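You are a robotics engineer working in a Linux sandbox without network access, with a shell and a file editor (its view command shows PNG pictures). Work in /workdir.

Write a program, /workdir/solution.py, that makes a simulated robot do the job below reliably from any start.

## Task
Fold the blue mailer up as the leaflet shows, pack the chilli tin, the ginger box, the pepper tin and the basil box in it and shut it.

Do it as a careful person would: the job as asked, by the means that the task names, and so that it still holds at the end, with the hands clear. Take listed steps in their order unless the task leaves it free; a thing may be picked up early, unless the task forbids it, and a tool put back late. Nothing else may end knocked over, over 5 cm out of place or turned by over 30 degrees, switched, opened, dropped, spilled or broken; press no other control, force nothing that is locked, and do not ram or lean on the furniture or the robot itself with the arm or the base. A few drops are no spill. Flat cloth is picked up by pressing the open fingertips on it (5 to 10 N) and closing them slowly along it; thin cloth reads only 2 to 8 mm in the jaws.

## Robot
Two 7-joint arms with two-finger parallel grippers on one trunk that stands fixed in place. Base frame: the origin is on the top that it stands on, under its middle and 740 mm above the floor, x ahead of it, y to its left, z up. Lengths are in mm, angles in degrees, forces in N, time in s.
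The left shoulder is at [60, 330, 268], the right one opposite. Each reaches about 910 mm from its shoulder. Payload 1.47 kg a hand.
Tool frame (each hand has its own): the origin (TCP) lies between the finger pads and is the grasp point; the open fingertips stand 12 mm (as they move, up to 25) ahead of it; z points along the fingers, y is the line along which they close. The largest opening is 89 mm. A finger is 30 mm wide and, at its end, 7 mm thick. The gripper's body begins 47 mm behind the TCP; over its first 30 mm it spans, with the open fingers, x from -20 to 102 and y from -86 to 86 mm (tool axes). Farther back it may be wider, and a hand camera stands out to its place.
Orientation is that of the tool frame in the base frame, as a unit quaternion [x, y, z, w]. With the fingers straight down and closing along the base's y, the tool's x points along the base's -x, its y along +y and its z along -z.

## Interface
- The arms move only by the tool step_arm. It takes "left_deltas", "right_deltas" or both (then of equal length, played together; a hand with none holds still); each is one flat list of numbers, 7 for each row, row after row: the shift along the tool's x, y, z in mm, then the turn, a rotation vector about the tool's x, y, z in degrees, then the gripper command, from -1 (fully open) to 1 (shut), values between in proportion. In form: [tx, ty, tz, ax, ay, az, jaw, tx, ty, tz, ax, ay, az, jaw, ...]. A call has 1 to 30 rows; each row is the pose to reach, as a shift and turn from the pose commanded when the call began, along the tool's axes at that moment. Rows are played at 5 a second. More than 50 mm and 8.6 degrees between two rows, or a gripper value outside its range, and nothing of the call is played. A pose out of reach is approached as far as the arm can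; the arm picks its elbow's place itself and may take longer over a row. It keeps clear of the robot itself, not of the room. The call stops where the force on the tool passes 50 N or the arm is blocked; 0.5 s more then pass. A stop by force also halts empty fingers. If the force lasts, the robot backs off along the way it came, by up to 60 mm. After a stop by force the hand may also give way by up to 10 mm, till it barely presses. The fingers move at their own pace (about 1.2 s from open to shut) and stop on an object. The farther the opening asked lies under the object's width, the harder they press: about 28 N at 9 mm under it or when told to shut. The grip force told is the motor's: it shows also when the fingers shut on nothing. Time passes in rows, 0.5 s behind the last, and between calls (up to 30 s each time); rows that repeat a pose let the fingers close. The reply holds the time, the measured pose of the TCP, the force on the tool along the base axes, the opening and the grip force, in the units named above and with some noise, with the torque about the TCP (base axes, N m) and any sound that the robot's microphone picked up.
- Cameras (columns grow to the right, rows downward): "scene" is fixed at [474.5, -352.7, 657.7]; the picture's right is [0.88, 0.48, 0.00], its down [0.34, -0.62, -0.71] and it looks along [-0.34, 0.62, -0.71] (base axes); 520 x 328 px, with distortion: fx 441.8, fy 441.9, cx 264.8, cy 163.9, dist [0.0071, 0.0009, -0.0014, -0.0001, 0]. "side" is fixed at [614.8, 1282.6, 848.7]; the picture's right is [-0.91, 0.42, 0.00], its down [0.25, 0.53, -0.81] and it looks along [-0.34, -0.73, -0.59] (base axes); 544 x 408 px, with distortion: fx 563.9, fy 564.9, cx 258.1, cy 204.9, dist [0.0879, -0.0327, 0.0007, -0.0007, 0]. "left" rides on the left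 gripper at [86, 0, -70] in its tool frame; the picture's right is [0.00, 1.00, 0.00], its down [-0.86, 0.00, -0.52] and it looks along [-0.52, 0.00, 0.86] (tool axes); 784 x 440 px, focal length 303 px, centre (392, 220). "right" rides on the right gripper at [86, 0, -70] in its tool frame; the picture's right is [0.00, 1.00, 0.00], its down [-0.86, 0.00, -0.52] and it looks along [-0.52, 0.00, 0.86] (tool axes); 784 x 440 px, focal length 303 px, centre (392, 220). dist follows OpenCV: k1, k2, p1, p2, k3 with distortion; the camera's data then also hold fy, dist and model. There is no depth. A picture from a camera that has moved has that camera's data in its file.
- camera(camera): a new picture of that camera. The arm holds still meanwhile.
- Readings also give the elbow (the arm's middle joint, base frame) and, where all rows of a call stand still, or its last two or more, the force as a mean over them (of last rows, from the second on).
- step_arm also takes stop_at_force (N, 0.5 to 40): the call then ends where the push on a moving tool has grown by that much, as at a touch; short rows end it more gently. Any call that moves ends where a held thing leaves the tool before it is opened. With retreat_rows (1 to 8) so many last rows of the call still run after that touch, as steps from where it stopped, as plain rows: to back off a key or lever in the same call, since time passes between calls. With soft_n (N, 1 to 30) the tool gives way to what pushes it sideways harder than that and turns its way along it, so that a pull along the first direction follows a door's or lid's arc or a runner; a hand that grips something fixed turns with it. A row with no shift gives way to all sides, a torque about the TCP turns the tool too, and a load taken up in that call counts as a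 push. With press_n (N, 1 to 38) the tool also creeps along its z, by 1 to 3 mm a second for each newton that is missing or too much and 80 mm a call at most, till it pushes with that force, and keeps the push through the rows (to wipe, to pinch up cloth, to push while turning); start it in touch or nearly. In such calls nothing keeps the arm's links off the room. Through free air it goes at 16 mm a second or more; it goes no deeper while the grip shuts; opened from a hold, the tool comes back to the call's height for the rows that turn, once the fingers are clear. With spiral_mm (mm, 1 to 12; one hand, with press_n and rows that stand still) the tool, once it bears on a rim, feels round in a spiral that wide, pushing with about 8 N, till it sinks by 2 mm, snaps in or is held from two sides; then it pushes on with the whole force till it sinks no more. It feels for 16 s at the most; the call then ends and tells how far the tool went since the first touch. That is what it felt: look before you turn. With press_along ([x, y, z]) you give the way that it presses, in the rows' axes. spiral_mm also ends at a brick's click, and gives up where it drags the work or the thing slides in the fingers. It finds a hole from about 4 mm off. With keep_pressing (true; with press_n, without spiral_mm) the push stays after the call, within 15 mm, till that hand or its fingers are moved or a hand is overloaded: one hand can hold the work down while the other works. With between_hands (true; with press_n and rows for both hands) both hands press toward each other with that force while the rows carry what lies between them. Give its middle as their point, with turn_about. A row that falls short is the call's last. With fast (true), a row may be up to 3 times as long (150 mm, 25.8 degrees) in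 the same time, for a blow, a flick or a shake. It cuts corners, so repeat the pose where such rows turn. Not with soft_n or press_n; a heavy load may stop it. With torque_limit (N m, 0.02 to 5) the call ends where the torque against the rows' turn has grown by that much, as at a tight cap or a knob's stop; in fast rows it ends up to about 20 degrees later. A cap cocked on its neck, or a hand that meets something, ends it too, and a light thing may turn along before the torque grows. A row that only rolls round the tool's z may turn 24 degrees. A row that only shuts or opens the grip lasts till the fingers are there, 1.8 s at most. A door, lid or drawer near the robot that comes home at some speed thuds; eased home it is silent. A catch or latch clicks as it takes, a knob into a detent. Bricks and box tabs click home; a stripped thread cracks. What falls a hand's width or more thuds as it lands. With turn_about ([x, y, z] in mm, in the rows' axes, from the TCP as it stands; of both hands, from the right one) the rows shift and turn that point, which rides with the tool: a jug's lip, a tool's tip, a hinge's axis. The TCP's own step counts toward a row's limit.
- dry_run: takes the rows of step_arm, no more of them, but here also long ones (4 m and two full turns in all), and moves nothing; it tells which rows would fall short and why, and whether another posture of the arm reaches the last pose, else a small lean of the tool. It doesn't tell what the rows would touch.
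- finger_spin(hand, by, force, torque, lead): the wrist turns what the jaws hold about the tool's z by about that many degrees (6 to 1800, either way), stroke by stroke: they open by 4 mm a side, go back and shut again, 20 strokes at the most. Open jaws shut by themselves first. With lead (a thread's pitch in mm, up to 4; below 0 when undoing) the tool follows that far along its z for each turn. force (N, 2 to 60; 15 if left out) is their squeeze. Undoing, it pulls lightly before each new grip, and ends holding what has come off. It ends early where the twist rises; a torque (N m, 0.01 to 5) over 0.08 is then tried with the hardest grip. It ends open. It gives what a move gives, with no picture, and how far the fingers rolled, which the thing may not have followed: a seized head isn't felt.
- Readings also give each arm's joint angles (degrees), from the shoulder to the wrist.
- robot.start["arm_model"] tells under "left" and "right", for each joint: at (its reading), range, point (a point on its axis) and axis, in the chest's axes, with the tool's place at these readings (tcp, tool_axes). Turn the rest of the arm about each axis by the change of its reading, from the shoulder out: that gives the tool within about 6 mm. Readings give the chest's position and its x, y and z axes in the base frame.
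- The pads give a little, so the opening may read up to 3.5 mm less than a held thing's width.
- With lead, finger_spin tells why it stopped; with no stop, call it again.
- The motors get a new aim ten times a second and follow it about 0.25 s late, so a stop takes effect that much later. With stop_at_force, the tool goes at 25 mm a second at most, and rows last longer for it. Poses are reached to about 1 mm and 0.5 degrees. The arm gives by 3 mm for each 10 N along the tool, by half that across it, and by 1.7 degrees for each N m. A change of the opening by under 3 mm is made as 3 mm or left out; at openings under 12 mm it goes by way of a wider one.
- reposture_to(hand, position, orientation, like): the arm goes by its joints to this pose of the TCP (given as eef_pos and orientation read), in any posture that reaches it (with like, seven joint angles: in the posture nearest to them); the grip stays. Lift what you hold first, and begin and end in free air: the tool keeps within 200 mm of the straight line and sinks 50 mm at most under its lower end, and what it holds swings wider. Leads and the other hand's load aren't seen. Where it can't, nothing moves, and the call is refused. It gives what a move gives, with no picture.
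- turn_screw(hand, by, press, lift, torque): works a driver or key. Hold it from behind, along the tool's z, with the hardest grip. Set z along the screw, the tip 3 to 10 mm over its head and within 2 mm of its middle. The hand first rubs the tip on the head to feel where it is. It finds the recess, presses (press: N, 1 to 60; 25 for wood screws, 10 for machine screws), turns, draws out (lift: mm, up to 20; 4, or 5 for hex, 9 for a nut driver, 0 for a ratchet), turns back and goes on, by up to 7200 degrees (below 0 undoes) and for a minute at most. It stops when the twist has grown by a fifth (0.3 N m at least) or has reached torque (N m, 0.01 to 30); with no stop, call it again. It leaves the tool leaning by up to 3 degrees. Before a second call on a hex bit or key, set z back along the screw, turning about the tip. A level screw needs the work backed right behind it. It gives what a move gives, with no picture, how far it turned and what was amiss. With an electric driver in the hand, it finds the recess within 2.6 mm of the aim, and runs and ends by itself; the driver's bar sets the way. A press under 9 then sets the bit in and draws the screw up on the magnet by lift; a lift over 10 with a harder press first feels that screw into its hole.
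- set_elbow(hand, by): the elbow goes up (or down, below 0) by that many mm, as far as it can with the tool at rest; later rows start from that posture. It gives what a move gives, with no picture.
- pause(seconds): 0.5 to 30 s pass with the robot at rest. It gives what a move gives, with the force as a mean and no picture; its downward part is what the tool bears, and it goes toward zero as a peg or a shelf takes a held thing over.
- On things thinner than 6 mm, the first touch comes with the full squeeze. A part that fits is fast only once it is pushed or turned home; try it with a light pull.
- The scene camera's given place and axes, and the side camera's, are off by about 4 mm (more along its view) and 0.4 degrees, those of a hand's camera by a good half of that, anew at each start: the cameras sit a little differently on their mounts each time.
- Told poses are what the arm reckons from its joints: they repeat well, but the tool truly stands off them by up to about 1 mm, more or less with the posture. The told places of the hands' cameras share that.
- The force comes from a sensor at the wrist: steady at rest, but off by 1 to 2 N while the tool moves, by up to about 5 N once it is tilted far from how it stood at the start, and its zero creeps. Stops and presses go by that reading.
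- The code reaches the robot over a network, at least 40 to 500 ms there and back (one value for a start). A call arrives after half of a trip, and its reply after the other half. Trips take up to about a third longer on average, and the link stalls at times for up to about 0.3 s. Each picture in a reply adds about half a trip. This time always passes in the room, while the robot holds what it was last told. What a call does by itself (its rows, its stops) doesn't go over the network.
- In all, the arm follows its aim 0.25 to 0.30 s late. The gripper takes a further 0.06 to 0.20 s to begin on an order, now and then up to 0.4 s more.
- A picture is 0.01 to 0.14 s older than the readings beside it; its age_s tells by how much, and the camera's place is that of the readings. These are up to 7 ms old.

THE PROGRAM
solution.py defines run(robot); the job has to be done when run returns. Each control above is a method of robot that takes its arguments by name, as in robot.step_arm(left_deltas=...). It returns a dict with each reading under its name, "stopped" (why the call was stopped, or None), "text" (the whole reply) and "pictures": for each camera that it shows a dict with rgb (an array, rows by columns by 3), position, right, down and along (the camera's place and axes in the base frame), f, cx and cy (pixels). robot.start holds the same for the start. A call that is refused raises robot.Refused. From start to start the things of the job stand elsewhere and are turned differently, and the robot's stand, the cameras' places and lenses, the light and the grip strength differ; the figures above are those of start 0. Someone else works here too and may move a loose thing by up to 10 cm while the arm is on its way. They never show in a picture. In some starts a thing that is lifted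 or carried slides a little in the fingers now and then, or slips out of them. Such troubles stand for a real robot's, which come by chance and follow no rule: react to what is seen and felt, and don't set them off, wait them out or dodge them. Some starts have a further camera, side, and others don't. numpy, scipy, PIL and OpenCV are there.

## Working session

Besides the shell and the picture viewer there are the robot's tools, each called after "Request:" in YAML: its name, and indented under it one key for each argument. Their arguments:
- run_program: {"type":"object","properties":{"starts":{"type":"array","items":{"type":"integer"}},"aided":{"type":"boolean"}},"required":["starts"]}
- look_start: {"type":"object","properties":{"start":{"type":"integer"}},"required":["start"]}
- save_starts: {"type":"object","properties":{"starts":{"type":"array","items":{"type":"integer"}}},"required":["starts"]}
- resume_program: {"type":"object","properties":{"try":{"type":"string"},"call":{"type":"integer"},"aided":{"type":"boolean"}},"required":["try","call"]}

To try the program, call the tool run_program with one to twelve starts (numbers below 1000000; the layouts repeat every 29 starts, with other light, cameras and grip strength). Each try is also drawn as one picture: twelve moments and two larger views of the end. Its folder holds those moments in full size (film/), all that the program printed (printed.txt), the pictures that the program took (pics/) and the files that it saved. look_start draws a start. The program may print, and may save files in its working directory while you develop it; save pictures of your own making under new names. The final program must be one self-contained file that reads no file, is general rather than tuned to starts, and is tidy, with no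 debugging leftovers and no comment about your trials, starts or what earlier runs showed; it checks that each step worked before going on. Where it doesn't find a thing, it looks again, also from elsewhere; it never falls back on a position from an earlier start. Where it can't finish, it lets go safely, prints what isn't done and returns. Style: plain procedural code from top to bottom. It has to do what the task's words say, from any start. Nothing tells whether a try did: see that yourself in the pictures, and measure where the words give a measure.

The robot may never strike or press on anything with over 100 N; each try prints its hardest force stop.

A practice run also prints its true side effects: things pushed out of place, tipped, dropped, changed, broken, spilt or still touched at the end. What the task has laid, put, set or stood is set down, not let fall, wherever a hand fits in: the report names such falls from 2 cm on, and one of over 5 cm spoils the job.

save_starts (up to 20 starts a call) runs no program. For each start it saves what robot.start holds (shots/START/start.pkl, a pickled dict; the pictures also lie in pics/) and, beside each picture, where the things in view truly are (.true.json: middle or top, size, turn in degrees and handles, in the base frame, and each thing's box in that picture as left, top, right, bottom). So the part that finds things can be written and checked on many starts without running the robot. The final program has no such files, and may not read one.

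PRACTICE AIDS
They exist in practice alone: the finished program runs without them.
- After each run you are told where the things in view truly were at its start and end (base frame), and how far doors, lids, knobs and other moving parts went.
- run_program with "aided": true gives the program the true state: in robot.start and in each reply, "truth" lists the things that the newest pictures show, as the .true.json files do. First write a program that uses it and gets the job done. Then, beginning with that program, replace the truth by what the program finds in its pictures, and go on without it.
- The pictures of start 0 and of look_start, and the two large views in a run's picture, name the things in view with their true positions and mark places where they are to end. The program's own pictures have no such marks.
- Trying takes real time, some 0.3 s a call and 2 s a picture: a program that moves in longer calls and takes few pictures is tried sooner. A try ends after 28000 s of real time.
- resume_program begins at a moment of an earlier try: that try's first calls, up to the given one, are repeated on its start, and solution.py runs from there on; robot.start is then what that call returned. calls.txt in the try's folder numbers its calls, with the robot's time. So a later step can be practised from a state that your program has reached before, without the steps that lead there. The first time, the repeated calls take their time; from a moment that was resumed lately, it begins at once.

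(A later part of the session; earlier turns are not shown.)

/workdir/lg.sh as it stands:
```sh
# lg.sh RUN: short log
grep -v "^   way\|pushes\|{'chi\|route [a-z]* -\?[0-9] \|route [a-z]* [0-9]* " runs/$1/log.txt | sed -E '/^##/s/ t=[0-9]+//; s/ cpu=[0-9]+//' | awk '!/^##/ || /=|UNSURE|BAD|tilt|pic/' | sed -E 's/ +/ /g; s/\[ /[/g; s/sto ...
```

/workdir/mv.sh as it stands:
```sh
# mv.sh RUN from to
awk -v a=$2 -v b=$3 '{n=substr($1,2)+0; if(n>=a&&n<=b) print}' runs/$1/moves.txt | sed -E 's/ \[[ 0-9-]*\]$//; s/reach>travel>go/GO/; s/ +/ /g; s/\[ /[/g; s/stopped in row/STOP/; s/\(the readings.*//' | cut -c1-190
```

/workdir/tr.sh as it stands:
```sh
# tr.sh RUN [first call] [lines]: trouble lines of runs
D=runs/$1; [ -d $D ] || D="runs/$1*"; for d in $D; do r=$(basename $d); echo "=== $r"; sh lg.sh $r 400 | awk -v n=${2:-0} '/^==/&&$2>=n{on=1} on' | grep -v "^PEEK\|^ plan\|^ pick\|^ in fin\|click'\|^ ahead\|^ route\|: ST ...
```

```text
truly, parts that move: blue mailer front wall turns from 90 (shut) to 0 (open) degrees: 0 at the start, 0 to 140.7 on the way, 89.4 at the end; blue mailer left front ear turns from 90 (shut) to 0 (open) degrees: -0 at the start, -12.1 to 151 on the way, 89.6 at the end; blue mailer right front ear turns from 90 (shut) to 0 (open) degrees: -0 at the start, -12.1 to 148.2 on the way, 89.6 at the end; blue mailer left outer wall turns from 90 (shut) to 0 (open) degrees: 0 at the start, -0.4 to 90.4 on the way, 89.6 at the end; blue mailer left wall top turns from 90 (shut) to 0 (open) degrees: 0 at the start, 0 to 80.7 on the way, 80.7 at the end; blue mailer left inner wall turns from 90 (shut) to 0 (open) degrees: 0 at the start, 0 to 108.5 on the way, 98.5 at the end; blue mailer right outer wall turns from 90 (shut) to 0 (open) degrees: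 0 at the start, 0 to 90.4 on the way, 89.6 at the end; blue mailer right wall top turns from 90 (shut) to 0 (open) degrees: 0 at the start, -0.3 to 94.2 on the way, 94.1 at the end

start 449509: the program ran to its end; ended at 1234 s after 730 calls; force stops 0; side effects: none; picture: runs/080_start449509/film.png
truly, at the start (base frame, mm): blue mailer middle [193.0, 136.0, 2.0], turned 118.0 degrees; chilli tin middle [242.0, 630.0, 15.0], turned 95.0 degrees; blue mailer inside top [189.0, 134.0, 3.0], turned 118.0 degrees; ginger box middle [162.0, 623.0, 15.0], turned 95.0 degrees; pepper tin middle [82.0, 617.0, 15.0], turned 95.0 degrees; basil box middle [3.0, 610.0, 15.0], turned 95.0 degrees; blue mailer left front ear middle [334.0, 66.0, 2.0], turned to -0.0 degrees (shut 90.0, open 0.0); blue mailer left inner wall middle [289.0, -44.0, 2.0], turned to 0.0 degrees (shut 90.0, open 0.0); blue mailer left wall top middle [272.0, -14.0, 2.0], turned to 0.0 degrees (shut 90.0, open 0.0); white parts tray middle [122.0, 620.0, 6.0], turned 95.0 degrees; blue mailer left outer wall middle [256.0, 17.0, 2.0], turned to 0.0 degrees (shut 90.0, open 0.0); green napkin middle [203.0, 836.0, 18.0], its own corners [[233.0, 820.0, 1.0], [243.0, 941.0, 10.0], [107.0, 831.0, 51.0], [133.0, 759.0, 1.0]], 30% lying open; blue checked towel middle [-76.0, 843.0, 16.0], its own corners [[58.0, 832.0, 1.0], [13.0, 906.0, 5.0], [-216.0, 831.0, 3.0], [-114.0, 706.0, 1.0]], 30% lying open; blue mailer front wall middle [275.0, 179.0, 2.0], turned to 0.0 degrees (shut 90.0, open 0.0); blue mailer left back ear middle [172.0, -20.0, 2.0], turned to 0.0 degrees (shut 90.0, open 0.0); blue mailer right front ear middle [214.0, 291.0, 2.0], turned to -0.0 degrees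 (shut 90.0, open 0.0)
truly, at the end (base frame, mm): blue mailer left wall top middle [334.0, 129.0, 65.0], turned to 80.2 degrees (shut 90.0, open 0.0); blue mailer right wall top middle [317.0, -70.0, 64.0], turned to 93.3 degrees (shut 90.0, open 0.0); blue mailer lid middle [326.0, 29.0, 62.0], turned to 91.5 degrees (shut 90.0, open 0.0); blue mailer left lid wing middle [334.0, 121.0, 39.0], turned to 89.1 degrees (shut 90.0, open 0.0); blue mailer left inner wall middle [333.0, 126.0, 35.0], turned to 99.0 degrees (shut 90.0, open 0.0); blue mailer left outer wall middle [334.0, 133.0, 33.0], turned to 89.6 degrees (shut 90.0, open 0.0); blue mailer right lid wing middle [319.0, -63.0, 39.0], turned to 88.1 degrees (shut 90.0, open 0.0); blue mailer right outer wall middle [317.0, -74.0, 33.0], turned to 89.6 degrees (shut 90.0, open 0.0); blue mailer right inner wall middle [318.0, -67.0, 33.0], turned to 86.9 degrees (shut 90.0, open 0.0); blue mailer back wall middle [386.0, 25.0, 33.0], turned to 90.7 degrees (shut 90.0, open 0.0); blue mailer tuck flap middle [267.0, 34.0, 32.0], turned to 88.1 degrees (shut 90.0, open 0.0); blue mailer front wall middle [264.0, 34.0, 33.0], turned to 89.5 degrees (shut 90.0, open 0.0)
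truly, parts that move: blue mailer left front ear turns from 90 (shut) to 0 (open) degrees: -0 at the start, -16.8 to 149.9 on the way, 89.6 at the end; blue mailer left inner wall turns from 90 (shut) to 0 (open) degrees: 0 at the start, 0 to 110.3 on the way, 99 at the end; blue mailer left wall top turns from 90 (shut) to 0 (open) degrees: 0 at the start, -0.3 to 80.3 on the way, 80.2 at the end; blue mailer left outer wall turns from 90 (shut) to 0 (open) degrees: 0 at the start, -0.2 to 90.1 on the way, 89.6 at the end; blue mailer front wall turns from 90 (shut) to 0 (open) degrees: 0 at the start, 0 to 142.5 on the way, 89.5 at the end; blue mailer left back ear turns from 90 (shut) to 0 (open) degrees: 0 at the start, -4.1 to 143 on the way, 89.6 at the end; blue mailer right front ear turns from 90 (shut) to 0 (open) degrees: -0 at the start, -16.8 to 149 on the way, 89.6 at the end; blue mailer right outer wall turns from 90 (shut) to 0 (open) degrees: 0 at the start, 0 to 90.4 on the way, 89.6 at the end

start 9671: the program ran to its end; ended at 1203 s after 710 calls; force stops 0; side effects: none; picture: runs/080_start9671/film.png
truly, at the start (base frame, mm): blue mailer middle [300.0, 233.0, 2.0], turned 89.0 degrees; chilli tin middle [91.0, 492.0, 15.0], turned -62.0 degrees; blue mailer inside top [296.0, 233.0, 3.0], turned 89.0 degrees; ginger box middle [162.0, 529.0, 15.0], turned -62.0 degrees; pepper tin middle [233.0, 567.0, 15.0], turned -62.0 degrees; basil box middle [303.0, 604.0, 15.0], turned -62.0 degrees; blue mailer left front ear middle [389.0, 104.0, 2.0], turned to -0.0 degrees (shut 90.0, open 0.0); blue mailer left inner wall middle [296.0, 29.0, 2.0], turned to 0.0 degrees (shut 90.0, open 0.0); blue mailer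 left wall top middle [297.0, 63.0, 2.0], turned to 0.0 degrees (shut 90.0, open 0.0); blue mailer left outer wall middle [297.0, 98.0, 2.0], turned to 0.0 degrees (shut 90.0, open 0.0); blue checked towel middle [-26.0, 893.0, 16.0], its own corners [[108.0, 882.0, 1.0], [63.0, 956.0, 5.0], [-166.0, 881.0, 3.0], [-64.0, 756.0, 1.0]], 30% lying open; blue mailer front wall middle [393.0, 231.0, 2.0], turned to 0.0 degrees (shut 90.0, open 0.0); blue mailer left back ear middle [206.0, 107.0, 2.0], turned to 0.0 degrees (shut 90.0, open 0.0); white parts tray middle [197.0, 548.0, 6.0], turned -62.0 degrees; green napkin middle [253.0, 886.0, 18.0], its own corners [[283.0, 870.0, 1.0], [293.0, 991.0, 10.0], [157.0, 881.0, 51.0], [183.0, 809.0, 1.0]], 30% lying open; blue mailer back wall middle [207.0, 235.0, 2.0], turned to -0.0 degrees (shut 90.0, open 0.0)
truly, at the end (base frame, mm): blue mailer lid middle [370.0, 67.0, 62.0], turned to 91.2 degrees (shut 90.0, open 0.0); blue mailer left wall top middle [362.0, 167.0, 65.0], turned to 81.7 degrees (shut 90.0, open 0.0); blue mailer left lid wing middle [363.0, 159.0, 39.0], turned to 89.1 degrees (shut 90.0, open 0.0); blue mailer left inner wall middle [362.0, 163.0, 35.0], turned to 97.5 degrees (shut 90.0, open 0.0); blue mailer left outer wall middle [361.0, 171.0, 33.0], turned to 89.6 degrees (shut 90.0, open 0.0); blue mailer back wall middle [431.0, 72.0, 33.0], turned to 91.0 degrees (shut 90.0, open 0.0); blue mailer front wall middle [308.0, 62.0, 33.0], turned to 89.4 degrees (shut 90.0, open 0.0); blue mailer tuck flap middle [311.0, 63.0, 32.0], turned to 88.3 degrees (shut 90.0, open 0.0); blue mailer right wall top middle [378.0, -32.0, 64.0], turned to 92.0 degrees (shut 90.0, open 0.0); blue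 mailer right lid wing middle [378.0, -25.0, 39.0], turned to 88.2 degrees (shut 90.0, open 0.0); blue mailer right inner wall middle [378.0, -29.0, 33.0], turned to 88.2 degrees (shut 90.0, open 0.0); blue mailer right outer wall middle [378.0, -36.0, 33.0], turned to 89.6 degrees (shut 90.0, open 0.0)
truly, parts that move: blue mailer left front ear turns from 90 (shut) to 0 (open) degrees: -0 at the start, -14.7 to 153.8 on the way, 89.5 at the end; blue mailer left inner wall turns from 90 (shut) to 0 (open) degrees: 0 at the start, 0 to 110.8 on the way, 97.5 at the end; blue mailer left wall top turns from 90 (shut) to 0 (open) degrees: 0 at the start, 0 to 82.4 on the way, 81.7 at the end; blue mailer left outer wall turns from 90 (shut) to 0 (open) degrees: 0 at the start, -0.2 to 90.4 on the way, 89.6 at the end; blue mailer front wall turns from 90 (shut) to 0 (open) degrees: 0 at the start, 0 to 141.9 on the way, 89.4 at the end; blue mailer left back ear turns from 90 (shut) to 0 (open) degrees: 0 at the start, -1 to 142 on the way, 89.6 at the end; blue mailer back wall turns from 90 (shut) to 0 (open) degrees: -0 at the start, -0 to 92.2 on the way, 91 at the end; blue mailer right outer wall turns from 90 (shut) to 0 (open) degrees: 0 at the start, -0.2 to 90.5 on the way, 89.6 at the end

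start 783017: the program ran to its end; ended at 1298 s after 843 calls; force stops 0; side effects: none; picture: runs/080_start783017/film.png
truly, at the start (base frame, mm): blue mailer middle [219.0, 118.0, 2.0], turned 55.0 degrees; chilli tin middle [3.0, 503.0, 15.0], turned -73.0 degrees; blue mailer inside top [216.0, 120.0, 3.0], turned 55.0 degrees; ginger box middle [79.0, 526.0, 15.0], turned -73.0 degrees; pepper tin middle [156.0, 548.0, 15.0], turned -73.0 degrees; basil box middle [233.0, 571.0, 15.0], turned -73.0 degrees; blue mailer front wall middle [295.0, 65.0, 2.0], turned to 0.0 degrees (shut 90.0, open 0.0); green napkin middle [153.0, 786.0, 18.0], its own corners [[183.0, 770.0, 1.0], [193.0, 891.0, 10.0], [57.0, 781.0, 51.0], [83.0, 709.0, 1.0]], 30% lying open; blue mailer right front ear middle [367.0, 170.0, 2.0], turned to -0.0 degrees (shut 90.0, open 0.0); blue mailer left front ear middle [221.0, -39.0, 2.0], turned to -0.0 degrees (shut 90.0, open 0.0); blue mailer right outer wall middle [296.0, 229.0, 2.0], turned to 0.0 degrees (shut 90.0, open 0.0); blue checked towel middle [-126.0, 793.0, 16.0], its own corners [[8.0, 782.0, 1.0], [-37.0, 856.0, 5.0], [-266.0, 781.0, 3.0], [-164.0, 656.0, 1.0]], 30% lying open; blue mailer right wall top middle [316.0, 257.0, 2.0], turned to 0.0 degrees (shut 90.0, open 0.0); white parts tray middle [118.0, 537.0, 6.0], turned -73.0 degrees; blue mailer right inner wall middle [336.0, 286.0, 2.0], turned to 0.0 degrees (shut 90.0, open 0.0); blue mailer left outer wall middle [142.0, 7.0, 2.0], turned to 0.0 degrees (shut 90.0, open 0.0)
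truly, at the end (base frame, mm): blue mailer left wall top middle [338.0, 72.0, 65.0], turned to 80.4 degrees (shut 90.0, open 0.0); blue mailer left lid wing middle [330.0, 72.0, 39.0], turned to 89.1 degrees (shut 90.0, open 0.0); blue mailer left inner wall middle [334.0, 72.0, 35.0], turned to 98.8 degrees (shut 90.0, open 0.0); blue mailer left outer wall middle [341.0, 72.0, 33.0], turned to 89.6 degrees (shut 90.0, open 0.0); blue mailer lid middle [238.0, 74.0, 62.0], turned to 91.5 degrees (shut 90.0, open 0.0); blue mailer front wall middle [239.0, 136.0, 33.0], turned to 89.3 degrees (shut 90.0, open 0.0); blue mailer tuck flap middle [239.0, 133.0, 32.0], turned to 88.1 degrees (shut 90.0, open 0.0); blue mailer back wall middle [237.0, 13.0, 33.0], turned to 90.7 degrees (shut 90.0, open 0.0); blue mailer right wall top middle [138.0, 77.0, 65.0], turned to 80.0 degrees (shut 90.0, open 0.0); blue mailer right inner wall middle [142.0, 77.0, 35.0], turned to 99.2 degrees (shut 90.0, open 0.0); blue mailer right outer wall middle [135.0, 77.0, 33.0], turned to 89.6 degrees (shut 90.0, open 0.0)
truly, parts that move: blue mailer front wall turns from 90 (shut) to 0 (open) degrees: 0 at the start, 0 to 141.3 on the way, 89.3 at the end; blue mailer right front ear turns from 90 (shut) to 0 (open) degrees: -0 at the start, -13.4 to 150.7 on the way, 89.6 at the end; blue mailer left front ear turns from 90 (shut) to 0 (open) degrees: -0 at the start, -13.4 to 151.4 on the way, 89.6 at the end; blue mailer right outer wall turns from 90 (shut) to 0 (open) degrees: 0 at the start, -0.6 to 90.4 on the way, 89.6 at the end; blue mailer right wall top turns from 90 (shut) to 0 (open) degrees: 0 at the start, -0.3 to 80.2 on the way, 80 at the end; blue mailer right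 inner wall turns from 90 (shut) to 0 (open) degrees: 0 at the start, 0 to 111.3 on the way, 99.2 at the end; blue mailer left outer wall turns from 90 (shut) to 0 (open) degrees: 0 at the start, -0.7 to 90.4 on the way, 89.6 at the end; blue mailer right back ear turns from 90 (shut) to 0 (open) degrees: 0 at the start, -4.3 to 142.9 on the way, 89.6 at the end

start 35804: the program ran to its end; ended at 1032 s after 674 calls; force stops 0; side effects: none; picture: runs/080_start35804/film.png
truly, at the start (base frame, mm): blue mailer middle [282.0, 146.0, 2.0], turned 76.0 degrees; chilli tin middle [29.0, 530.0, 15.0], turned -79.0 degrees; blue mailer inside top [279.0, 147.0, 3.0], turned 76.0 degrees; ginger box middle [107.0, 545.0, 15.0], turned -79.0 degrees; pepper tin middle [186.0, 561.0, 15.0], turned -79.0 degrees; basil box middle [264.0, 576.0, 15.0], turned -79.0 degrees; blue mailer front wall middle [372.0, 123.0, 2.0], turned to 0.0 degrees (shut 90.0, open 0.0); blue mailer left front ear middle [341.0, 0.0, 2.0], turned to -0.0 degrees (shut 90.0, open 0.0); green napkin middle [203.0, 836.0, 18.0], its own corners [[233.0, 820.0, 1.0], [243.0, 941.0, 10.0], [107.0, 831.0, 51.0], [133.0, 759.0, 1.0]], 30% lying open; blue checked towel middle [-77.0, 843.0, 16.0], its own corners [[58.0, 832.0, 1.0], [13.0, 906.0, 5.0], [-216.0, 831.0, 3.0], [-114.0, 706.0, 1.0]], 30% lying open; blue mailer left outer wall middle [250.0, 15.0, 2.0], turned to 0.0 degrees (shut 90.0, open 0.0); white parts tray middle [146.0, 553.0, 6.0], turned -79.0 degrees; blue mailer left wall top middle [241.0, -19.0, 2.0], turned to 0.0 degrees (shut 90.0, open 0.0); blue mailer right front ear middle [402.0, 247.0, 2.0], turned to -0.0 degrees (shut 90.0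, open 0.0); blue mailer left inner wall middle [233.0, -52.0, 2.0], turned to 0.0 degrees (shut 90.0, open 0.0); blue mailer back wall middle [192.0, 168.0, 2.0], turned to -0.0 degrees (shut 90.0, open 0.0)
truly, at the end (base frame, mm): blue mailer left wall top middle [327.0, 119.0, 65.0], turned to 80.6 degrees (shut 90.0, open 0.0); blue mailer right wall top middle [316.0, -81.0, 64.0], turned to 92.0 degrees (shut 90.0, open 0.0); blue mailer left lid wing middle [327.0, 111.0, 39.0], turned to 89.1 degrees (shut 90.0, open 0.0); blue mailer lid middle [322.0, 19.0, 62.0], turned to 91.3 degrees (shut 90.0, open 0.0); blue mailer left inner wall middle [327.0, 115.0, 35.0], turned to 98.7 degrees (shut 90.0, open 0.0); blue mailer right lid wing middle [317.0, -74.0, 39.0], turned to 88.2 degrees (shut 90.0, open 0.0); blue mailer left outer wall middle [327.0, 122.0, 33.0], turned to 89.6 degrees (shut 90.0, open 0.0); blue mailer right outer wall middle [315.0, -84.0, 33.0], turned to 89.6 degrees (shut 90.0, open 0.0); blue mailer right inner wall middle [316.0, -78.0, 33.0], turned to 88.2 degrees (shut 90.0, open 0.0); blue mailer back wall middle [382.0, 16.0, 33.0], turned to 90.9 degrees (shut 90.0, open 0.0); blue mailer tuck flap middle [263.0, 22.0, 32.0], turned to 88.3 degrees (shut 90.0, open 0.0); blue mailer front wall middle [260.0, 23.0, 33.0], turned to 89.4 degrees (shut 90.0, open 0.0)
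truly, parts that move: blue mailer front wall turns from 90 (shut) to 0 (open) degrees: 0 at the start, 0 to 141.6 on the way, 89.4 at the end; blue mailer left front ear turns from 90 (shut) to 0 (open) degrees: -0 at the start, -14 to 150.2 on the way, 89.6 at the end; blue mailer left outer wall turns from 90 (shut) to 0 (open) degrees: 0 at the start, -0.1 to 90.4 on the way, 89.6 at the end; blue mailer left wall top turns from 90 (shut) to 0 (open) degrees: 0 at the start, 0 to 80.6 on the way, 80.6 at the end; blue mailer right front ear turns from 90 (shut) to 0 (open) degrees: -0 at the start, -14 to 149.7 on the way, 89.6 at the end; blue mailer left inner wall turns from 90 (shut) to 0 (open) degrees: 0 at the start, 0 to 109.5 on the way, 98.7 at the end; blue mailer back wall turns from 90 (shut) to 0 (open) degrees: -0 at the start, -0 to 92.2 on the way, 90.9 at the end; blue mailer right outer wall turns from 90 (shut) to 0 (open) degrees: 0 at the start, 0 to 90.4 on the way, 89.6 at the end

start 878806: the program ran to its end; ended at 1315 s after 755 calls; force stops 1, the hardest at 50 N; side effects: none; picture: runs/080_start878806/film.png
truly, at the start (base frame, mm): blue mailer middle [230.0, 187.0, 2.0], turned 74.0 degrees; chilli tin middle [41.0, 538.0, 15.0], turned -74.0 degrees; blue mailer inside top [226.0, 188.0, 3.0], turned 74.0 degrees; ginger box middle [118.0, 561.0, 15.0], turned -74.0 degrees; pepper tin middle [195.0, 583.0, 15.0], turned -74.0 degrees; basil box middle [272.0, 605.0, 15.0], turned -74.0 degrees; green napkin middle [203.0, 836.0, 18.0], its own corners [[233.0, 820.0, 1.0], [243.0, 941.0, 10.0], [107.0, 831.0, 51.0], [133.0, 759.0, 1.0]], 30% lying open; blue checked towel middle [-77.0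, 843.0, 16.0], its own corners [[58.0, 832.0, 1.0], [13.0, 906.0, 5.0], [-216.0, 831.0, 3.0], [-114.0, 706.0, 1.0]], 30% lying open; white parts tray middle [156.0, 572.0, 6.0], turned -74.0 degrees; blue mailer left front ear middle [283.0, 39.0, 2.0], turned to -0.0 degrees (shut 90.0, open 0.0); blue mailer front wall middle [319.0, 161.0, 2.0], turned to 0.0 degrees (shut 90.0, open 0.0); blue mailer left outer wall middle [193.0, 57.0, 2.0], turned to 0.0 degrees (shut 90.0, open 0.0); blue mailer left wall top middle [183.0, 24.0, 2.0], turned to 0.0 degrees (shut 90.0, open 0.0); blue mailer left inner wall middle [174.0, -9.0, 2.0], turned to 0.0 degrees (shut 90.0, open 0.0); blue mailer right front ear middle [354.0, 284.0, 2.0], turned to -0.0 degrees (shut 90.0, open 0.0); blue mailer left back ear middle [107.0, 90.0, 2.0], turned to 0.0 degrees (shut 90.0, open 0.0)
truly, at the end (base frame, mm): blue mailer left wall top middle [318.0, 119.0, 65.0], turned to 80.2 degrees (shut 90.0, open 0.0); blue mailer right wall top middle [321.0, -81.0, 64.0], turned to 92.1 degrees (shut 90.0, open 0.0); blue mailer lid middle [320.0, 19.0, 62.0], turned to 91.2 degrees (shut 90.0, open 0.0); blue mailer left lid wing middle [319.0, 111.0, 39.0], turned to 89.1 degrees (shut 90.0, open 0.0); blue mailer right lid wing middle [321.0, -74.0, 39.0], turned to 88.3 degrees (shut 90.0, open 0.0); blue mailer left inner wall middle [318.0, 115.0, 35.0], turned to 99.0 degrees (shut 90.0, open 0.0); blue mailer left outer wall middle [318.0, 122.0, 33.0], turned to 89.6 degrees (shut 90.0, open 0.0); blue mailer right outer wall middle [321.0, -85.0, 33.0], turned to 89.6 degrees (shut 90.0, open 0.0); blue mailer right inner wall middle [321.0, -78.0, 33.0], turned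 to 88.0 degrees (shut 90.0, open 0.0); blue mailer back wall middle [381.0, 20.0, 33.0], turned to 91.0 degrees (shut 90.0, open 0.0); blue mailer tuck flap middle [261.0, 18.0, 32.0], turned to 88.4 degrees (shut 90.0, open 0.0); blue mailer front wall middle [258.0, 18.0, 33.0], turned to 89.4 degrees (shut 90.0, open 0.0)
truly, parts that move: blue mailer left front ear turns from 90 (shut) to 0 (open) degrees: -0 at the start, -16.1 to 151.3 on the way, 89.6 at the end; blue mailer front wall turns from 90 (shut) to 0 (open) degrees: 0 at the start, 0 to 142.3 on the way, 89.4 at the end; blue mailer left outer wall turns from 90 (shut) to 0 (open) degrees: 0 at the start, -0.2 to 90.4 on the way, 89.6 at the end; blue mailer left wall top turns from 90 (shut) to 0 (open) degrees: 0 at the start, 0 to 80.2 on the way, 80.2 at the end; blue mailer left inner wall turns from 90 (shut) to 0 (open) degrees: 0 at the start, 0 to 108.9 on the way, 99 at the end; blue mailer right front ear turns from 90 (shut) to 0 (open) degrees: -0 at the start, -16.1 to 152.5 on the way, 89.6 at the end; blue mailer left back ear turns from 90 (shut) to 0 (open) degrees: 0 at the start, -0.9 to 143.9 on the way, 89.6 at the end; blue mailer right outer wall turns from 90 (shut) to 0 (open) degrees: 0 at the start, 0 to 90.4 on the way, 89.6 at the end

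start 2255: the program ran to its end; ended at 1036 s after 679 calls; force stops 0; side effects: none; picture: runs/080_start2255/film.png
truly, at the start (base frame, mm): blue mailer middle [249.0, 153.0, 2.0], turned 123.0 degrees; chilli tin middle [43.0, 598.0, 15.0], turned -107.0 degrees; blue mailer inside top [246.0, 151.0, 3.0], turned 123.0 degrees; ginger box middle [120.0, 574.0, 15.0], turned -107.0 degrees; pepper tin middle [196.0, 550.0, 15.0], turned -107.0 degrees; basil box middle [272.0, 526.0, 15.0], turned -107.0 degrees; green napkin middle [203.0, 836.0, 18.0], its own corners [[233.0, 820.0, 1.0], [243.0, 941.0, 10.0], [107.0, 831.0, 51.0], [133.0, 759.0, 1.0]], 30% lying open; blue checked towel middle [-76.0, 843.0, 16.0], its own corners [[58.0, 832.0, 1.0], [13.0, 906.0, 5.0], [-216.0, 831.0, 3.0], [-114.0, 706.0, 1.0]], 30% lying open; blue mailer left front ear middle [396.0, 97.0, 2.0], turned to -0.0 degrees (shut 90.0, open 0.0); white parts tray middle [158.0, 562.0, 6.0], turned -107.0 degrees; blue mailer left wall top middle [342.0, 11.0, 2.0], turned to 0.0 degrees (shut 90.0, open 0.0); blue mailer left inner wall middle [361.0, -18.0, 2.0], turned to 0.0 degrees (shut 90.0, open 0.0); blue mailer left outer wall middle [323.0, 40.0, 2.0], turned to 0.0 degrees (shut 90.0, open 0.0); blue mailer front wall middle [327.0, 204.0, 2.0], turned to 0.0 degrees (shut 90.0, open 0.0); blue mailer left back ear middle [242.0, -4.0, 2.0], turned to 0.0 degrees (shut 90.0, open 0.0); blue mailer back wall middle [171.0, 102.0, 2.0], turned to -0.0 degrees (shut 90.0, open 0.0)
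truly, at the end (base frame, mm): blue mailer left wall top middle [328.0, 121.0, 65.0], turned to 80.8 degrees (shut 90.0, open 0.0); blue mailer right wall top middle [326.0, -79.0, 64.0], turned to 92.5 degrees (shut 90.0, open 0.0); blue mailer lid middle [328.0, 21.0, 62.0], turned to 91.5 degrees (shut 90.0, open 0.0); blue mailer left lid wing middle [329.0, 114.0, 39.0], turned to 89.1 degrees (shut 90.0, open 0.0); blue mailer right lid wing middle [327.0, -72.0, 39.0], turned to 88.1 degrees (shut 90.0, open 0.0); blue mailer left inner wall middle [328.0, 118.0, 35.0], turned to 98.5 degrees (shut 90.0, open 0.0); blue mailer left outer wall middle [328.0, 125.0, 33.0], turned to 89.6 degrees (shut 90.0, open 0.0); blue mailer right outer wall middle [326.0, -82.0, 33.0], turned to 89.6 degrees (shut 90.0, open 0.0); blue mailer right inner wall middle [326.0, -76.0, 33.0], turned to 87.8 degrees (shut 90.0, open 0.0); blue mailer back wall middle [388.0, 21.0, 33.0], turned to 90.7 degrees (shut 90.0, open 0.0); blue mailer tuck flap middle [268.0, 22.0, 32.0], turned to 88.1 degrees (shut 90.0, open 0.0); blue mailer front wall middle [265.0, 22.0, 33.0], turned to 89.4 degrees (shut 90.0, open 0.0)
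truly, parts that move: blue mailer left front ear turns from 90 (shut) to 0 (open) degrees: -0 at the start, -16.8 to 150.4 on the way, 89.6 at the end; blue mailer left wall top turns from 90 (shut) to 0 (open) degrees: 0 at the start, -0.3 to 81.2 on the way, 80.8 at the end; blue mailer left inner wall turns from 90 (shut) to 0 (open) degrees: 0 at the start, 0 to 111.5 on the way, 98.5 at the end; blue mailer left outer wall turns from 90 (shut) to 0 (open) degrees: 0 at the start, -0.6 to 90.4 on the way, 89.6 at the end; blue mailer front wall turns from 90 (shut) to 0 (open) degrees: 0 at the start, 0 to 142.5 on the way, 89.4 at the end; blue mailer left back ear turns from 90 (shut) to 0 (open) degrees: 0 at the start, -4.1 to 143.3 on the way, 89.5 at the end; blue mailer back wall turns from 90 (shut) to 0 (open) degrees: -0 at the start, -0 to 91.4 on the way, 90.7 at the end; blue mailer left lid wing turns from 90 (shut) to 0 (open) degrees: 0 at the start, 0 to 145.5 on the way, 89.1 at the end

start 90417: the program ran to its end; ended at 1199 s after 729 calls; force stops 0; side effects: none; picture: runs/080_start90417/film.png
truly, at the start (base frame, mm): blue mailer middle [230.0, -156.0, 2.0], turned 80.0 degrees; chilli tin middle [353.0, 206.0, 15.0], turned 91.0 degrees; blue mailer inside top [226.0, -155.0, 3.0], turned 80.0 degrees; ginger box middle [273.0, 205.0, 15.0], turned 91.0 degrees; pepper tin middle [193.0, 204.0, 15.0], turned 91.0 degrees; basil box middle [113.0, 202.0, 15.0], turned 91.0 degrees; blue mailer right front ear middle [344.0, -47.0, 2.0], turned to -0.0 degrees (shut 90.0, open 0.0); blue mailer front wall middle [321.0, -173.0, 2.0], turned to 0.0 degrees (shut 90.0, open 0.0); blue mailer right outer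 wall middle [255.0, -23.0, 2.0], turned to 0.0 degrees (shut 90.0, open 0.0); blue mailer right wall top middle [261.0, 11.0, 2.0], turned to 0.0 degrees (shut 90.0, open 0.0); blue mailer left front ear middle [297.0, -298.0, 2.0], turned to -0.0 degrees (shut 90.0, open 0.0); blue mailer right inner wall middle [267.0, 45.0, 2.0], turned to 0.0 degrees (shut 90.0, open 0.0); white parts tray middle [233.0, 204.0, 6.0], turned 91.0 degrees; blue mailer left outer wall middle [206.0, -289.0, 2.0], turned to 0.0 degrees (shut 90.0, open 0.0); blue mailer right back ear middle [163.0, -14.0, 2.0], turned to 0.0 degrees (shut 90.0, open 0.0); blue mailer back wall middle [139.0, -139.0, 2.0], turned to -0.0 degrees (shut 90.0, open 0.0)
truly, at the end (base frame, mm): blue mailer right wall top middle [328.0, -108.0, 64.0], turned to 93.0 degrees (shut 90.0, open 0.0); blue mailer right lid wing middle [328.0, -100.0, 39.0], turned to 89.0 degrees (shut 90.0, open 0.0); blue mailer lid middle [322.0, -8.0, 62.0], turned to 91.3 degrees (shut 90.0, open 0.0); blue mailer right outer wall middle [328.0, -111.0, 33.0], turned to 89.6 degrees (shut 90.0, open 0.0); blue mailer right inner wall middle [328.0, -104.0, 33.0], turned to 86.4 degrees (shut 90.0, open 0.0); blue mailer left wall top middle [316.0, 92.0, 65.0], turned to 80.8 degrees (shut 90.0, open 0.0); blue mailer back wall middle [383.0, -4.0, 33.0], turned to 90.9 degrees (shut 90.0, open 0.0); blue mailer left lid wing middle [317.0, 84.0, 39.0], turned to 89.1 degrees (shut 90.0, open 0.0); blue mailer left outer wall middle [315.0, 95.0, 33.0], turned to 89.6 degrees (shut 90.0, open 0.0); blue mailer left inner wall middle [316.0, 88.0, 35.0], turned to 98.5 degrees (shut 90.0, open 0.0); blue mailer tuck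 flap middle [263.0, -12.0, 32.0], turned to 88.3 degrees (shut 90.0, open 0.0); blue mailer front wall middle [260.0, -12.0, 33.0], turned to 89.4 degrees (shut 90.0, open 0.0); white parts tray middle [233.0, 204.0, 6.0], turned 91.0 degrees
truly, parts that move: blue mailer right front ear turns from 90 (shut) to 0 (open) degrees: -0 at the start, -12.1 to 148 on the way, 89.5 at the end; blue mailer front wall turns from 90 (shut) to 0 (open) degrees: 0 at the start, 0 to 140.7 on the way, 89.4 at the end; blue mailer right outer wall turns from 90 (shut) to 0 (open) degrees: 0 at the start, -0.7 to 90.4 on the way, 89.6 at the end; blue mailer right wall top turns from 90 (shut) to 0 (open) degrees: 0 at the start, 0 to 94 on the way, 93 at the end; blue mailer left front ear turns from 90 (shut) to 0 (open) degrees: -0 at the start, -12.1 to 152 on the way, 89.6 at the end; blue mailer right inner wall turns from 90 (shut) to 0 (open) degrees: 0 at the start, 0 to 109.7 on the way, 86.4 at the end; blue mailer left outer wall turns from 90 (shut) to 0 (open) degrees: 0 at the start, -0.3 to 90.4 on the way, 89.6 at the end; blue mailer right back ear turns from 90 (shut) to 0 (open) degrees: 0 at the start, -1 to 142.2 on the way, 89.5 at the end

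start 305: the program ran to its end; ended at 1750 s after 921 calls; force stops 1, the hardest at 50 N; side effects: none; picture: runs/080_start305/film.png
truly, at the start (base frame, mm): blue mailer middle [226.0, -252.0, 2.0], turned 83.0 degrees; chilli tin middle [42.0, 168.0, 15.0], turned -91.0 degrees; blue mailer inside top [222.0, -252.0, 3.0], turned 83.0 degrees; ginger box middle [122.0, 167.0, 15.0], turned -91.0 degrees; pepper tin middle [202.0, 165.0, 15.0], turned -91.0 degrees; basil box middle [282.0, 164.0, 15.0], turned -91.0 degrees; blue mailer front wall middle [318.0, -264.0, 2.0], turned to 0.0 degrees (shut 90.0, open 0.0); blue mailer right front ear middle [333.0, -137.0, 2.0], turned to -0.0 degrees (shut 90.0, open 0.0); blue mailer right outer wall middle [243.0, -118.0, 2.0], turned to 0.0 degrees (shut 90.0, open 0.0); blue mailer left front ear middle [301.0, -390.0, 2.0], turned to -0.0 degrees (shut 90.0, open 0.0); blue mailer right wall top middle [247.0, -84.0, 2.0], turned to 0.0 degrees (shut 90.0, open 0.0); blue mailer right inner wall middle [252.0, -50.0, 2.0], turned to 0.0 degrees (shut 90.0, open 0.0); blue mailer left outer wall middle [209.0, -386.0, 2.0], turned to 0.0 degrees (shut 90.0, open 0.0); blue mailer back wall middle [133.0, -240.0, 2.0], turned to -0.0 degrees (shut 90.0, open 0.0); white parts tray middle [162.0, 166.0, 6.0], turned -91.0 degrees; blue mailer right back ear middle [151.0, -114.0, 2.0], turned to 0.0 degrees (shut 90.0, open 0.0)
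truly, at the end (base frame, mm): blue mailer right wall top middle [354.0, -76.0, 65.0], turned to 80.0 degrees (shut 90.0, open 0.0); blue mailer right lid wing middle [346.0, -76.0, 39.0], turned to 89.1 degrees (shut 90.0, open 0.0); blue mailer right inner wall middle [350.0, -76.0, 35.0], turned to 99.2 degrees (shut 90.0, open 0.0); blue mailer right outer wall middle [357.0, -76.0, 33.0], turned to 89.6 degrees (shut 90.0, open 0.0); blue mailer lid middle [254.0, -76.0, 62.0], turned to 91.1 degrees (shut 90.0, open 0.0); blue mailer front wall middle [254.0, -139.0, 33.0], turned to 89.3 degrees (shut 90.0, open 0.0); blue mailer tuck flap middle [254.0, -135.0, 32.0], turned to 88.5 degrees (shut 90.0, open 0.0); blue mailer back wall middle [254.0, -16.0, 33.0], turned to 91.1 degrees (shut 90.0, open 0.0); blue mailer left wall top middle [154.0, -77.0, 65.0], turned to 84.6 degrees (shut 90.0, open 0.0); blue mailer left inner wall middle [157.0, -77.0, 34.0], turned to 94.7 degrees (shut 90.0, open 0.0); blue mailer left outer wall middle [150.0, -77.0, 33.0], turned to 89.6 degrees (shut 90.0, open 0.0); white parts tray middle [162.0, 166.0, 6.0], turned -91.0 degrees
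truly, parts that move: blue mailer front wall turns from 90 (shut) to 0 (open) degrees: 0 at the start, 0 to 142.2 on the way, 89.3 at the end; blue mailer right front ear turns from 90 (shut) to 0 (open) degrees: -0 at the start, -15.9 to 150.9 on the way, 89.6 at the end; blue mailer right outer wall turns from 90 (shut) to 0 (open) degrees: 0 at the start, 0 to 90.5 on the way, 89.6 at the end; blue mailer left front ear turns from 90 (shut) to 0 (open) degrees: -0 at the start, -15.9 to 150.5 on the way, 89.5 at the end; blue mailer right wall top turns from 90 (shut) to 0 (open) degrees: 0 at the start, 0 to 80.7 on the way, 80 at the end; blue mailer right inner wall turns from 90 (shut) to 0 (open) degrees: 0 at the start, 0 to 123.2 on the way, 99.2 at the end; blue mailer left outer wall turns from 90 (shut) to 0 (open) degrees: 0 at the start, -0.1 to 90.4 on the way, 89.6 at the end; blue mailer back wall turns from 90 (shut) to 0 (open) degrees: -0 at the start, -0 to 137.4 on the way, 91.1 at the end

start 318: the program ran to its end; ended at 1188 s after 824 calls; force stops 0; side effects: none; picture: runs/080_start318/film.png
truly, at the start (base frame, mm): blue mailer middle [149.0, -129.0, 2.0], turned -75.0 degrees; chilli tin middle [160.0, -551.0, 15.0], turned -69.0 degrees; blue mailer inside top [152.0, -128.0, 3.0], turned -75.0 degrees; ginger box middle [235.0, -522.0, 15.0], turned -69.0 degrees; pepper tin middle [309.0, -493.0, 15.0], turned -69.0 degrees; basil box middle [384.0, -464.0, 15.0], turned -69.0 degrees; green napkin middle [147.0, -786.0, 18.0], its own corners [[117.0, -770.0, 1.0], [107.0, -891.0, 10.0], [243.0, -781.0, 51.0], [217.0, -709.0, 1.0]], 30% lying open; mailer leaflet middle [543.0, -31.0, 133.0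], turned -69.0 degrees; blue mailer tuck flap middle [412.0, -61.0, 2.0], turned to -0.0 degrees (shut 90.0, open 0.0); blue mailer lid middle [327.0, -83.0, 2.0], turned to -0.0 degrees (shut 90.0, open 0.0); blue mailer left lid wing middle [299.0, 29.0, 2.0], turned to 0.0 degrees (shut 90.0, open 0.0); white parts tray middle [272.0, -507.0, 6.0], turned -69.0 degrees; blue mailer right lid wing middle [357.0, -194.0, 2.0], turned to 0.0 degrees (shut 90.0, open 0.0); blue mailer back wall middle [239.0, -106.0, 2.0], turned to -0.0 degrees (shut 90.0, open 0.0); blue mailer left back ear middle [205.0, 17.0, 2.0], turned to 0.0 degrees (shut 90.0, open 0.0); blue checked towel middle [427.0, -793.0, 16.0], its own corners [[292.0, -782.0, 1.0], [337.0, -856.0, 5.0], [566.0, -781.0, 3.0], [464.0, -656.0, 1.0]], 30% lying open
truly, at the end (base frame, mm): blue mailer right wall top middle [466.0, -311.0, 65.0], turned to 80.8 degrees (shut 90.0, open 0.0); blue mailer lid middle [381.0, -257.0, 62.0], turned to 91.5 degrees (shut 90.0, open 0.0); blue mailer right lid wing middle [460.0, -306.0, 39.0], turned to 89.1 degrees (shut 90.0, open 0.0); blue mailer right inner wall middle [463.0, -309.0, 35.0], turned to 98.5 degrees (shut 90.0, open 0.0); blue mailer right outer wall middle [469.0, -313.0, 33.0], turned to 89.6 degrees (shut 90.0, open 0.0); blue mailer front wall middle [348.0, -310.0, 33.0], turned to 89.6 degrees (shut 90.0, open 0.0); blue mailer tuck flap middle [350.0, -308.0, 32.0], turned to 88.1 degrees (shut 90.0, open 0.0); blue mailer back wall middle [413.0, -206.0, 33.0], turned to 90.7 degrees (shut 90.0, open 0.0); blue mailer left wall top middle [296.0, -205.0, 65.0], turned to 85.0 degrees (shut 90.0, open 0.0); blue mailer left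 lid wing middle [303.0, -209.0, 39.0], turned to 89.1 degrees (shut 90.0, open 0.0); blue mailer left inner wall middle [299.0, -207.0, 34.0], turned to 94.3 degrees (shut 90.0, open 0.0); blue mailer left outer wall middle [293.0, -203.0, 33.0], turned to 89.6 degrees (shut 90.0, open 0.0); mailer leaflet middle [550.0, -28.0, 133.0], turned -68.0 degrees; white parts tray middle [274.0, -519.0, 6.0], turned -72.0 degrees
truly, parts that move: blue mailer tuck flap turns from 90 (shut) to 0 (open) degrees: -0 at the start, -0 to 121.7 on the way, 88.1 at the end; blue mailer lid turns from 90 (shut) to 0 (open) degrees: -0 at the start, -7.3 to 91.5 on the way, 91.5 at the end; blue mailer left lid wing turns from 90 (shut) to 0 (open) degrees: 0 at the start, -2.5 to 149.3 on the way, 89.1 at the end; blue mailer right lid wing turns from 90 (shut) to 0 (open) degrees: 0 at the start, 0 to 148.5 on the way, 89.1 at the end; blue mailer back wall turns from 90 (shut) to 0 (open) degrees: -0 at the start, -0 to 92.2 on the way, 90.7 at the end; blue mailer left back ear turns from 90 (shut) to 0 (open) degrees: 0 at the start, -0.9 to 141.9 on the way, 89.5 at the end; blue mailer right back ear turns from 90 (shut) to 0 (open) degrees: 0 at the start, -4.2 to 141.4 on the way, 89.5 at the end; blue mailer right outer wall turns from 90 (shut) to 0 (open) degrees: 0 at the start, 0 to 90 on the way, 89.6 at the end
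```

```bash
cd /workdir; cp -r dev dev_bak11; sh tr.sh 080 0 12 | grep -v "^end" | cut -c1-140; grep -h "in box" runs/080*/log.txt | awk '{n=split($0,a,"in box"); print a[2]}' | tr -d '[]' | awk '$1*$1<7000 && $2*$2<2600{printf "%d,%d,%d  ",$1,$2,$3}'
```

```text
=== 080_start119220
== 455 t=656 pack pepper tin
 bring out 20 -114 [89.4 496.5 108.2 26.2] [69.4 636.5 120. ] 20.0
== 499 t=719 pack basil box
 bring out 17 -126 [14.1 470.5 107.8 26.6] [34.1 630.5 100. ] 20.0
== 656 t=925 shut_lid 
=== 080_start2255
== 659 t=998 shut_lid 
=== 080_start261033
== 34 t=36 raise_front 
 #54 t=86 l lift_edge tip [29.8 -136.9 1.1] F [-0. 0.1 0.1]  STOP 5 (right) LIMIT at 50 N 
== 63 t=96 raise_front 1
## 101 see5 [-1. -1.3 0.4] s0.9 444/514 BAD front=99/78
== 694 t=935 shut_lid 
=== 080_start305
== 33 t=47 raise_front 
 #69 t=143 r lift_edge tip [-29.4 -136.2 2.1] F [-0.2 -0. 0. ]  STOP 7 (left) LIMIT at 50 N 
== 376 t=721 roll_first_wall -1
square front: the right arm fell short
roll first wall: the left arm fell short
== 515 t=986 pack chilli tin
 bring out -2 -12 [40.2 169.2 88.9 26.4] [160.2 29.2 340. ] 20.0
== 637 t=1218 pack basil box
pack: the mailer has moved
== 896 t=1697 shut_lid 
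=== 080_start318
== 804 t=1155 shut_lid 
=== 080_start35804
== 399 t=630 pack chilli tin
 bring out 20 -139 [26.4 528. 102.1 26. ] [6.4 668. 60. ] 20.0
== 654 t=997 shut_lid 
=== 080_start449509
== 402 t=686 pack chilli tin
 #422 t=725 l GO>convey tip [156. -12.8 102.8] F [0.1 0. -0.3]  op 56.4 STOP 5 (left) the held thing left the tool ['heard: thud']
== 710 t=1193 shut_lid 
## 719 see58 [1.2 1.9 0.6] s0.7 565/597 BAD lid=81/81 flap=87/97
=== 080_start602535
== 634 t=868 shut_lid 
=== 080_start783017
== 459 t=709 pack chilli tin
 bring out 20 -116 [2.4 502.8 106.4 25.6] [2.4 662.8 340. ] 20.0
== 516 t=797 pack ginger box
 bring out 20 -123 [79.7 525.7 106.9 26.1] [279.7 445.7 60. ] 20.0
== 560 t=858 pack pepper tin
pack: the pepper tin is not in the fingers
== 820 t=1256 shut_lid 
=== 080_start878806
== 34 t=46 raise_front 
raise front: the left arm fell short
== 76 t=144 raise_front 1
raise front: the left arm fell short
== 122 t=219 raise_front 2
 #145 t=258 l lift_edge tip [29.7 -135.9 1.2] F [0.1 0.2 0.1]  STOP 5 (right) LIMIT at 50 N 
== 482 t=866 pack chilli tin
 bring out 20 -132 [40.1 539.3 106.4 25.8] [20.1 679.3 100. ] 20.0
== 734 t=1272 shut_lid 
=== 080_start90417
== 511 t=825 pack basil box
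 bring out 2 5 [114. 204.2 89.8 26.8] [174. 44.2 280. ] 20.0
== 680 t=1076 shut_lid 
shut lid: the left arm fell short
== 694 t=1108 shut_lid 1
## 703 see61 s0.8 1050/1088 BAD front=88/90 back=90/91 lid=85/84 flap=93/95 rfe=90 rbe=90 rw=84/88 ro=91/90 rt=75/94 ri=90 lfe=91 lbe=90 lw=
=== 080_start9671
== 183 t=322 fold_ears -1
 hemmed right
 #233 t=423 r rise tip [-187.1 108.9 99. ] F [1.3 -0.1 -1.2]  STOP 1 (right) blocked (forearm) 
== 426 t=735 pack chilli tin
 bring out 19 -105 [90.2 492.6 118.4 26.1] [50.2 632.6 100. ] 20.0
== 631 t=1067 tip_flap 
 #634 t=1076 r hold_rim>press_down>GO tip [212.3 47.6 197.7] F [0. 0.3 -0.6]  STOP 7 (right) blocked (forearm) 
== 690 t=1162 shut_lid 
51,36,0  -35,32,2  49,-24,0  -34,-26,1  51,35,0  -35,28,1  50,-24,-3  -35,-24,-1  52,39,0  -34,30,0  50,-23,-1  -34,-24,-3  50,36,-1  -35,30,-1  52,-26,2  -37,-23,-4  49,33,1  -36,31,0  51,-26,1  -35,-21,-2  51,37,1  -35,32,3  51,-21,0  -37,-25,0  50,38,0  -35,27,2  51,-21,0  -34,-25,-1  51,38,0  -36,32,1  50,-26,0  -34,-24,0  51,39,1  -36,29,2  51,-18,2  -35,-24,-1  51,37,1  -34,27,2  52,-23,3  -34,-22,0  51,36,0  -34,30,1  52,-21,4  -34,-20,-1  50,36,1  -34,32,0  51,-23,4  -36,-22,1  
```

```bash
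cd /workdir; sh mv.sh 080_start261033 43 55 | cut -c1-150; sh mv.sh 080_start305 64 69 | cut -c1-150;  sh mv.sh 080_start878806 62 68 | cut -c1-150; sh mv.sh 080_start878806 140 145 | cut -c1-150; grep -h "lift_edge.*limit" runs/0[5-7]*/log.txt | wc -l
```

```text
 #43 t=69 r press_down>GO tip [-44.7 43.9 27.8] F [-0.2 0.1 0. ] oF [-0.1 0.1 0.3] op 0.0 g18 
 #44 t=70 r press_down tip [-44. 44.1 2. ] F [-6.5 0.4 15.3] oF [-0. 0.1 0.2] op 0.0 g16 
 #45 t=72 r press_down>lean_on tip [-43.9 44.1 1.9] F [-4.5 -0.2 19.3] oF [-0.1 -0. 0.4] op 0.0 g16 
 #46 t=73 r press_down>lean_on tip [-43.9 44.1 1.9] F [-2.3 -0.4 19.8] oF [-0.1 -0. 0.3] op 0.0 g16 
 #47 t=74 r press_down>bear_down tip [-43.9 44.1 1.9] F [-3.7 -0.5 22.2] oF [-0. 0.1 0.3] op 0.0 g16 
 #48 t=76 l lift_edge>touch_table>GO tip [28. -145.4 21.6] F [-0.1 0.3 0.5] oF [-3.4 -0.3 22.2] op 0.0 g18 
 #49 t=79 l lift_edge>touch_table tip [28.2 -144.7 -0.8] F [0.1 -0.4 0.8] oF [-3.3 -0.3 22.1] op 0.0 g18 STOP 9 (left hand): force 
 #50 t=80 l lift_edge tip [27.7 -144.5 -0.8] F [1.1 -1.5 2.9] oF [-3.4 -0.4 22.1] op 0.0 g18 
 #51 t=82 l lift_edge tip [28.6 -139.1 0.1] F [1.2 -6.9 0.2] oF [-3.1 0.3 21.8] op 0.0 g16 
 #52 t=83 r lift_edge>lean_on tip [-43.7 44.5 1.9] F [-0.2 6.3 20. ] oF [2.9 -8.4 0.4] op 0.0 g16 
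 #53 t=84 r lift_edge>bear_down tip [-43.7 44.5 1.9] F [-1.1 6.1 22.3] oF [2.9 -8.4 0.3] op 0.0 g16 
 #54 t=86 l lift_edge tip [29.8 -136.9 1.1] F [-0. 0.1 0.1] oF [-0.9 -0.4 1.1] op 0.0 g17 STOP 5 (right hand): the force on the tool passed its limit 
 #55 t=87 l rise tip [29.4 -137.2 145.2] F [0.3 0.4 0.1] oF [-0.3 -0.1 0.9] op 0.0 g18 
 #64 t=134 r lift_edge>touch_table tip [-28.1 -145.4 -0.6] F [-0.1 0. 0.6] oF [3. 0. 22.2] op 0.0 g16 STOP 9 (right hand): force 
 #65 t=135 r lift_edge tip [-27.5 -144.5 -0.5] F [-0.5 -1.4 2.6] oF [2.8 -0. 22.2] op 0.0 g15 
 #66 t=138 r lift_edge tip [-28.4 -139.5 -0.1] F [-2.4 -8.3 -0.1] oF [2.8 0.4 22.2] op 0.0 g14 
 #67 t=139 l lift_edge>lean_on tip [44. 44.4 2.3] F [-0.3 5.5 20. ] oF [-2.5 -8. -0.3] op 0.0 g14 
 #68 t=141 l lift_edge>bear_down tip [44. 44.4 2.3] F [0.7 5.4 22.3] oF [-2.4 -8. -0.1] op 0.0 g14 
 #69 t=143 r lift_edge tip [-29.4 -136.2 2.1] F [-0.2 -0. 0. ] oF [0.3 -0.6 1.6] op 0.0 g16 STOP 7 (left hand): the force on the tool passed its limit
 #62 t=116 l lift_edge>touch_table>GO tip [28.1 -144.3 20.6] F [0.1 0.4 0.1] oF [-2.7 0.1 22.1] op 0.0 g16 
 #63 t=118 l lift_edge>touch_table tip [28.2 -145. -0.3] F [-0.2 -0. 0.6] oF [-2.7 -0.1 21.8] op 0.0 g16 STOP 8 (left hand): force 
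 #64 t=120 l lift_edge tip [27.9 -144.3 -0.3] F [-0.1 -0.2 3.1] oF [-2.5 -0.1 21.6] op 0.0 g16 
 #65 t=122 l lift_edge tip [28.1 -139.3 0.1] F [2.8 -8.1 0.6] oF [-2.5 0.2 21.9] op 0.0 g15 
 #66 t=124 r lift_edge>lean_on tip [-42.9 43.8 2.4] F [-1.2 5.3 21.3] oF [2.6 -7.9 0.5] op 0.0 g15 
 #67 t=126 r lift_edge>bear_down tip [-42.9 43.8 2.4] F [-1.9 5.5 23.3] oF [3. -7.4 0.9] op 0.0 g15 
 #68 t=131 l lift_edge tip [28.5 -58.9 37.3] F [0.1 0.3 0.3] oF [-1.4 6.8 21.5] op 0.0 g16 
 #140 t=249 l lift_edge>touch_table tip [27.4 -145. -0.5] F [0. 0. 0.4] oF [-3.6 0.2 22.3] op 0.0 g16 STOP 8 (left hand): force 
 #141 t=251 l lift_edge tip [27.8 -144.8 -0.6] F [-1. -1.2 2.9] oF [-3.5 0.2 22.3] op 0.0 g16 
 #142 t=253 l lift_edge tip [28.5 -138.8 0.1] F [3. -8.1 0.5] oF [-3.5 0.4 22.1] op 0.0 g16 
 #143 t=254 r lift_edge>lean_on tip [-43.8 44.2 2.2] F [0. 6.6 20.2] oF [2.3 -9.3 0.1] op 0.0 g15 
 #144 t=256 r lift_edge>bear_down tip [-43.8 44.2 2.2] F [-1. 6.6 22.5] oF [2.6 -9.3 0.1] op 0.0 g15 
 #145 t=258 l lift_edge tip [29.7 -135.9 1.2] F [0.1 0.2 0.1] oF [-0.9 -0.4 1.4] op 0.0 g16 STOP 5 (right hand): the force on the tool passed its limi
8
```

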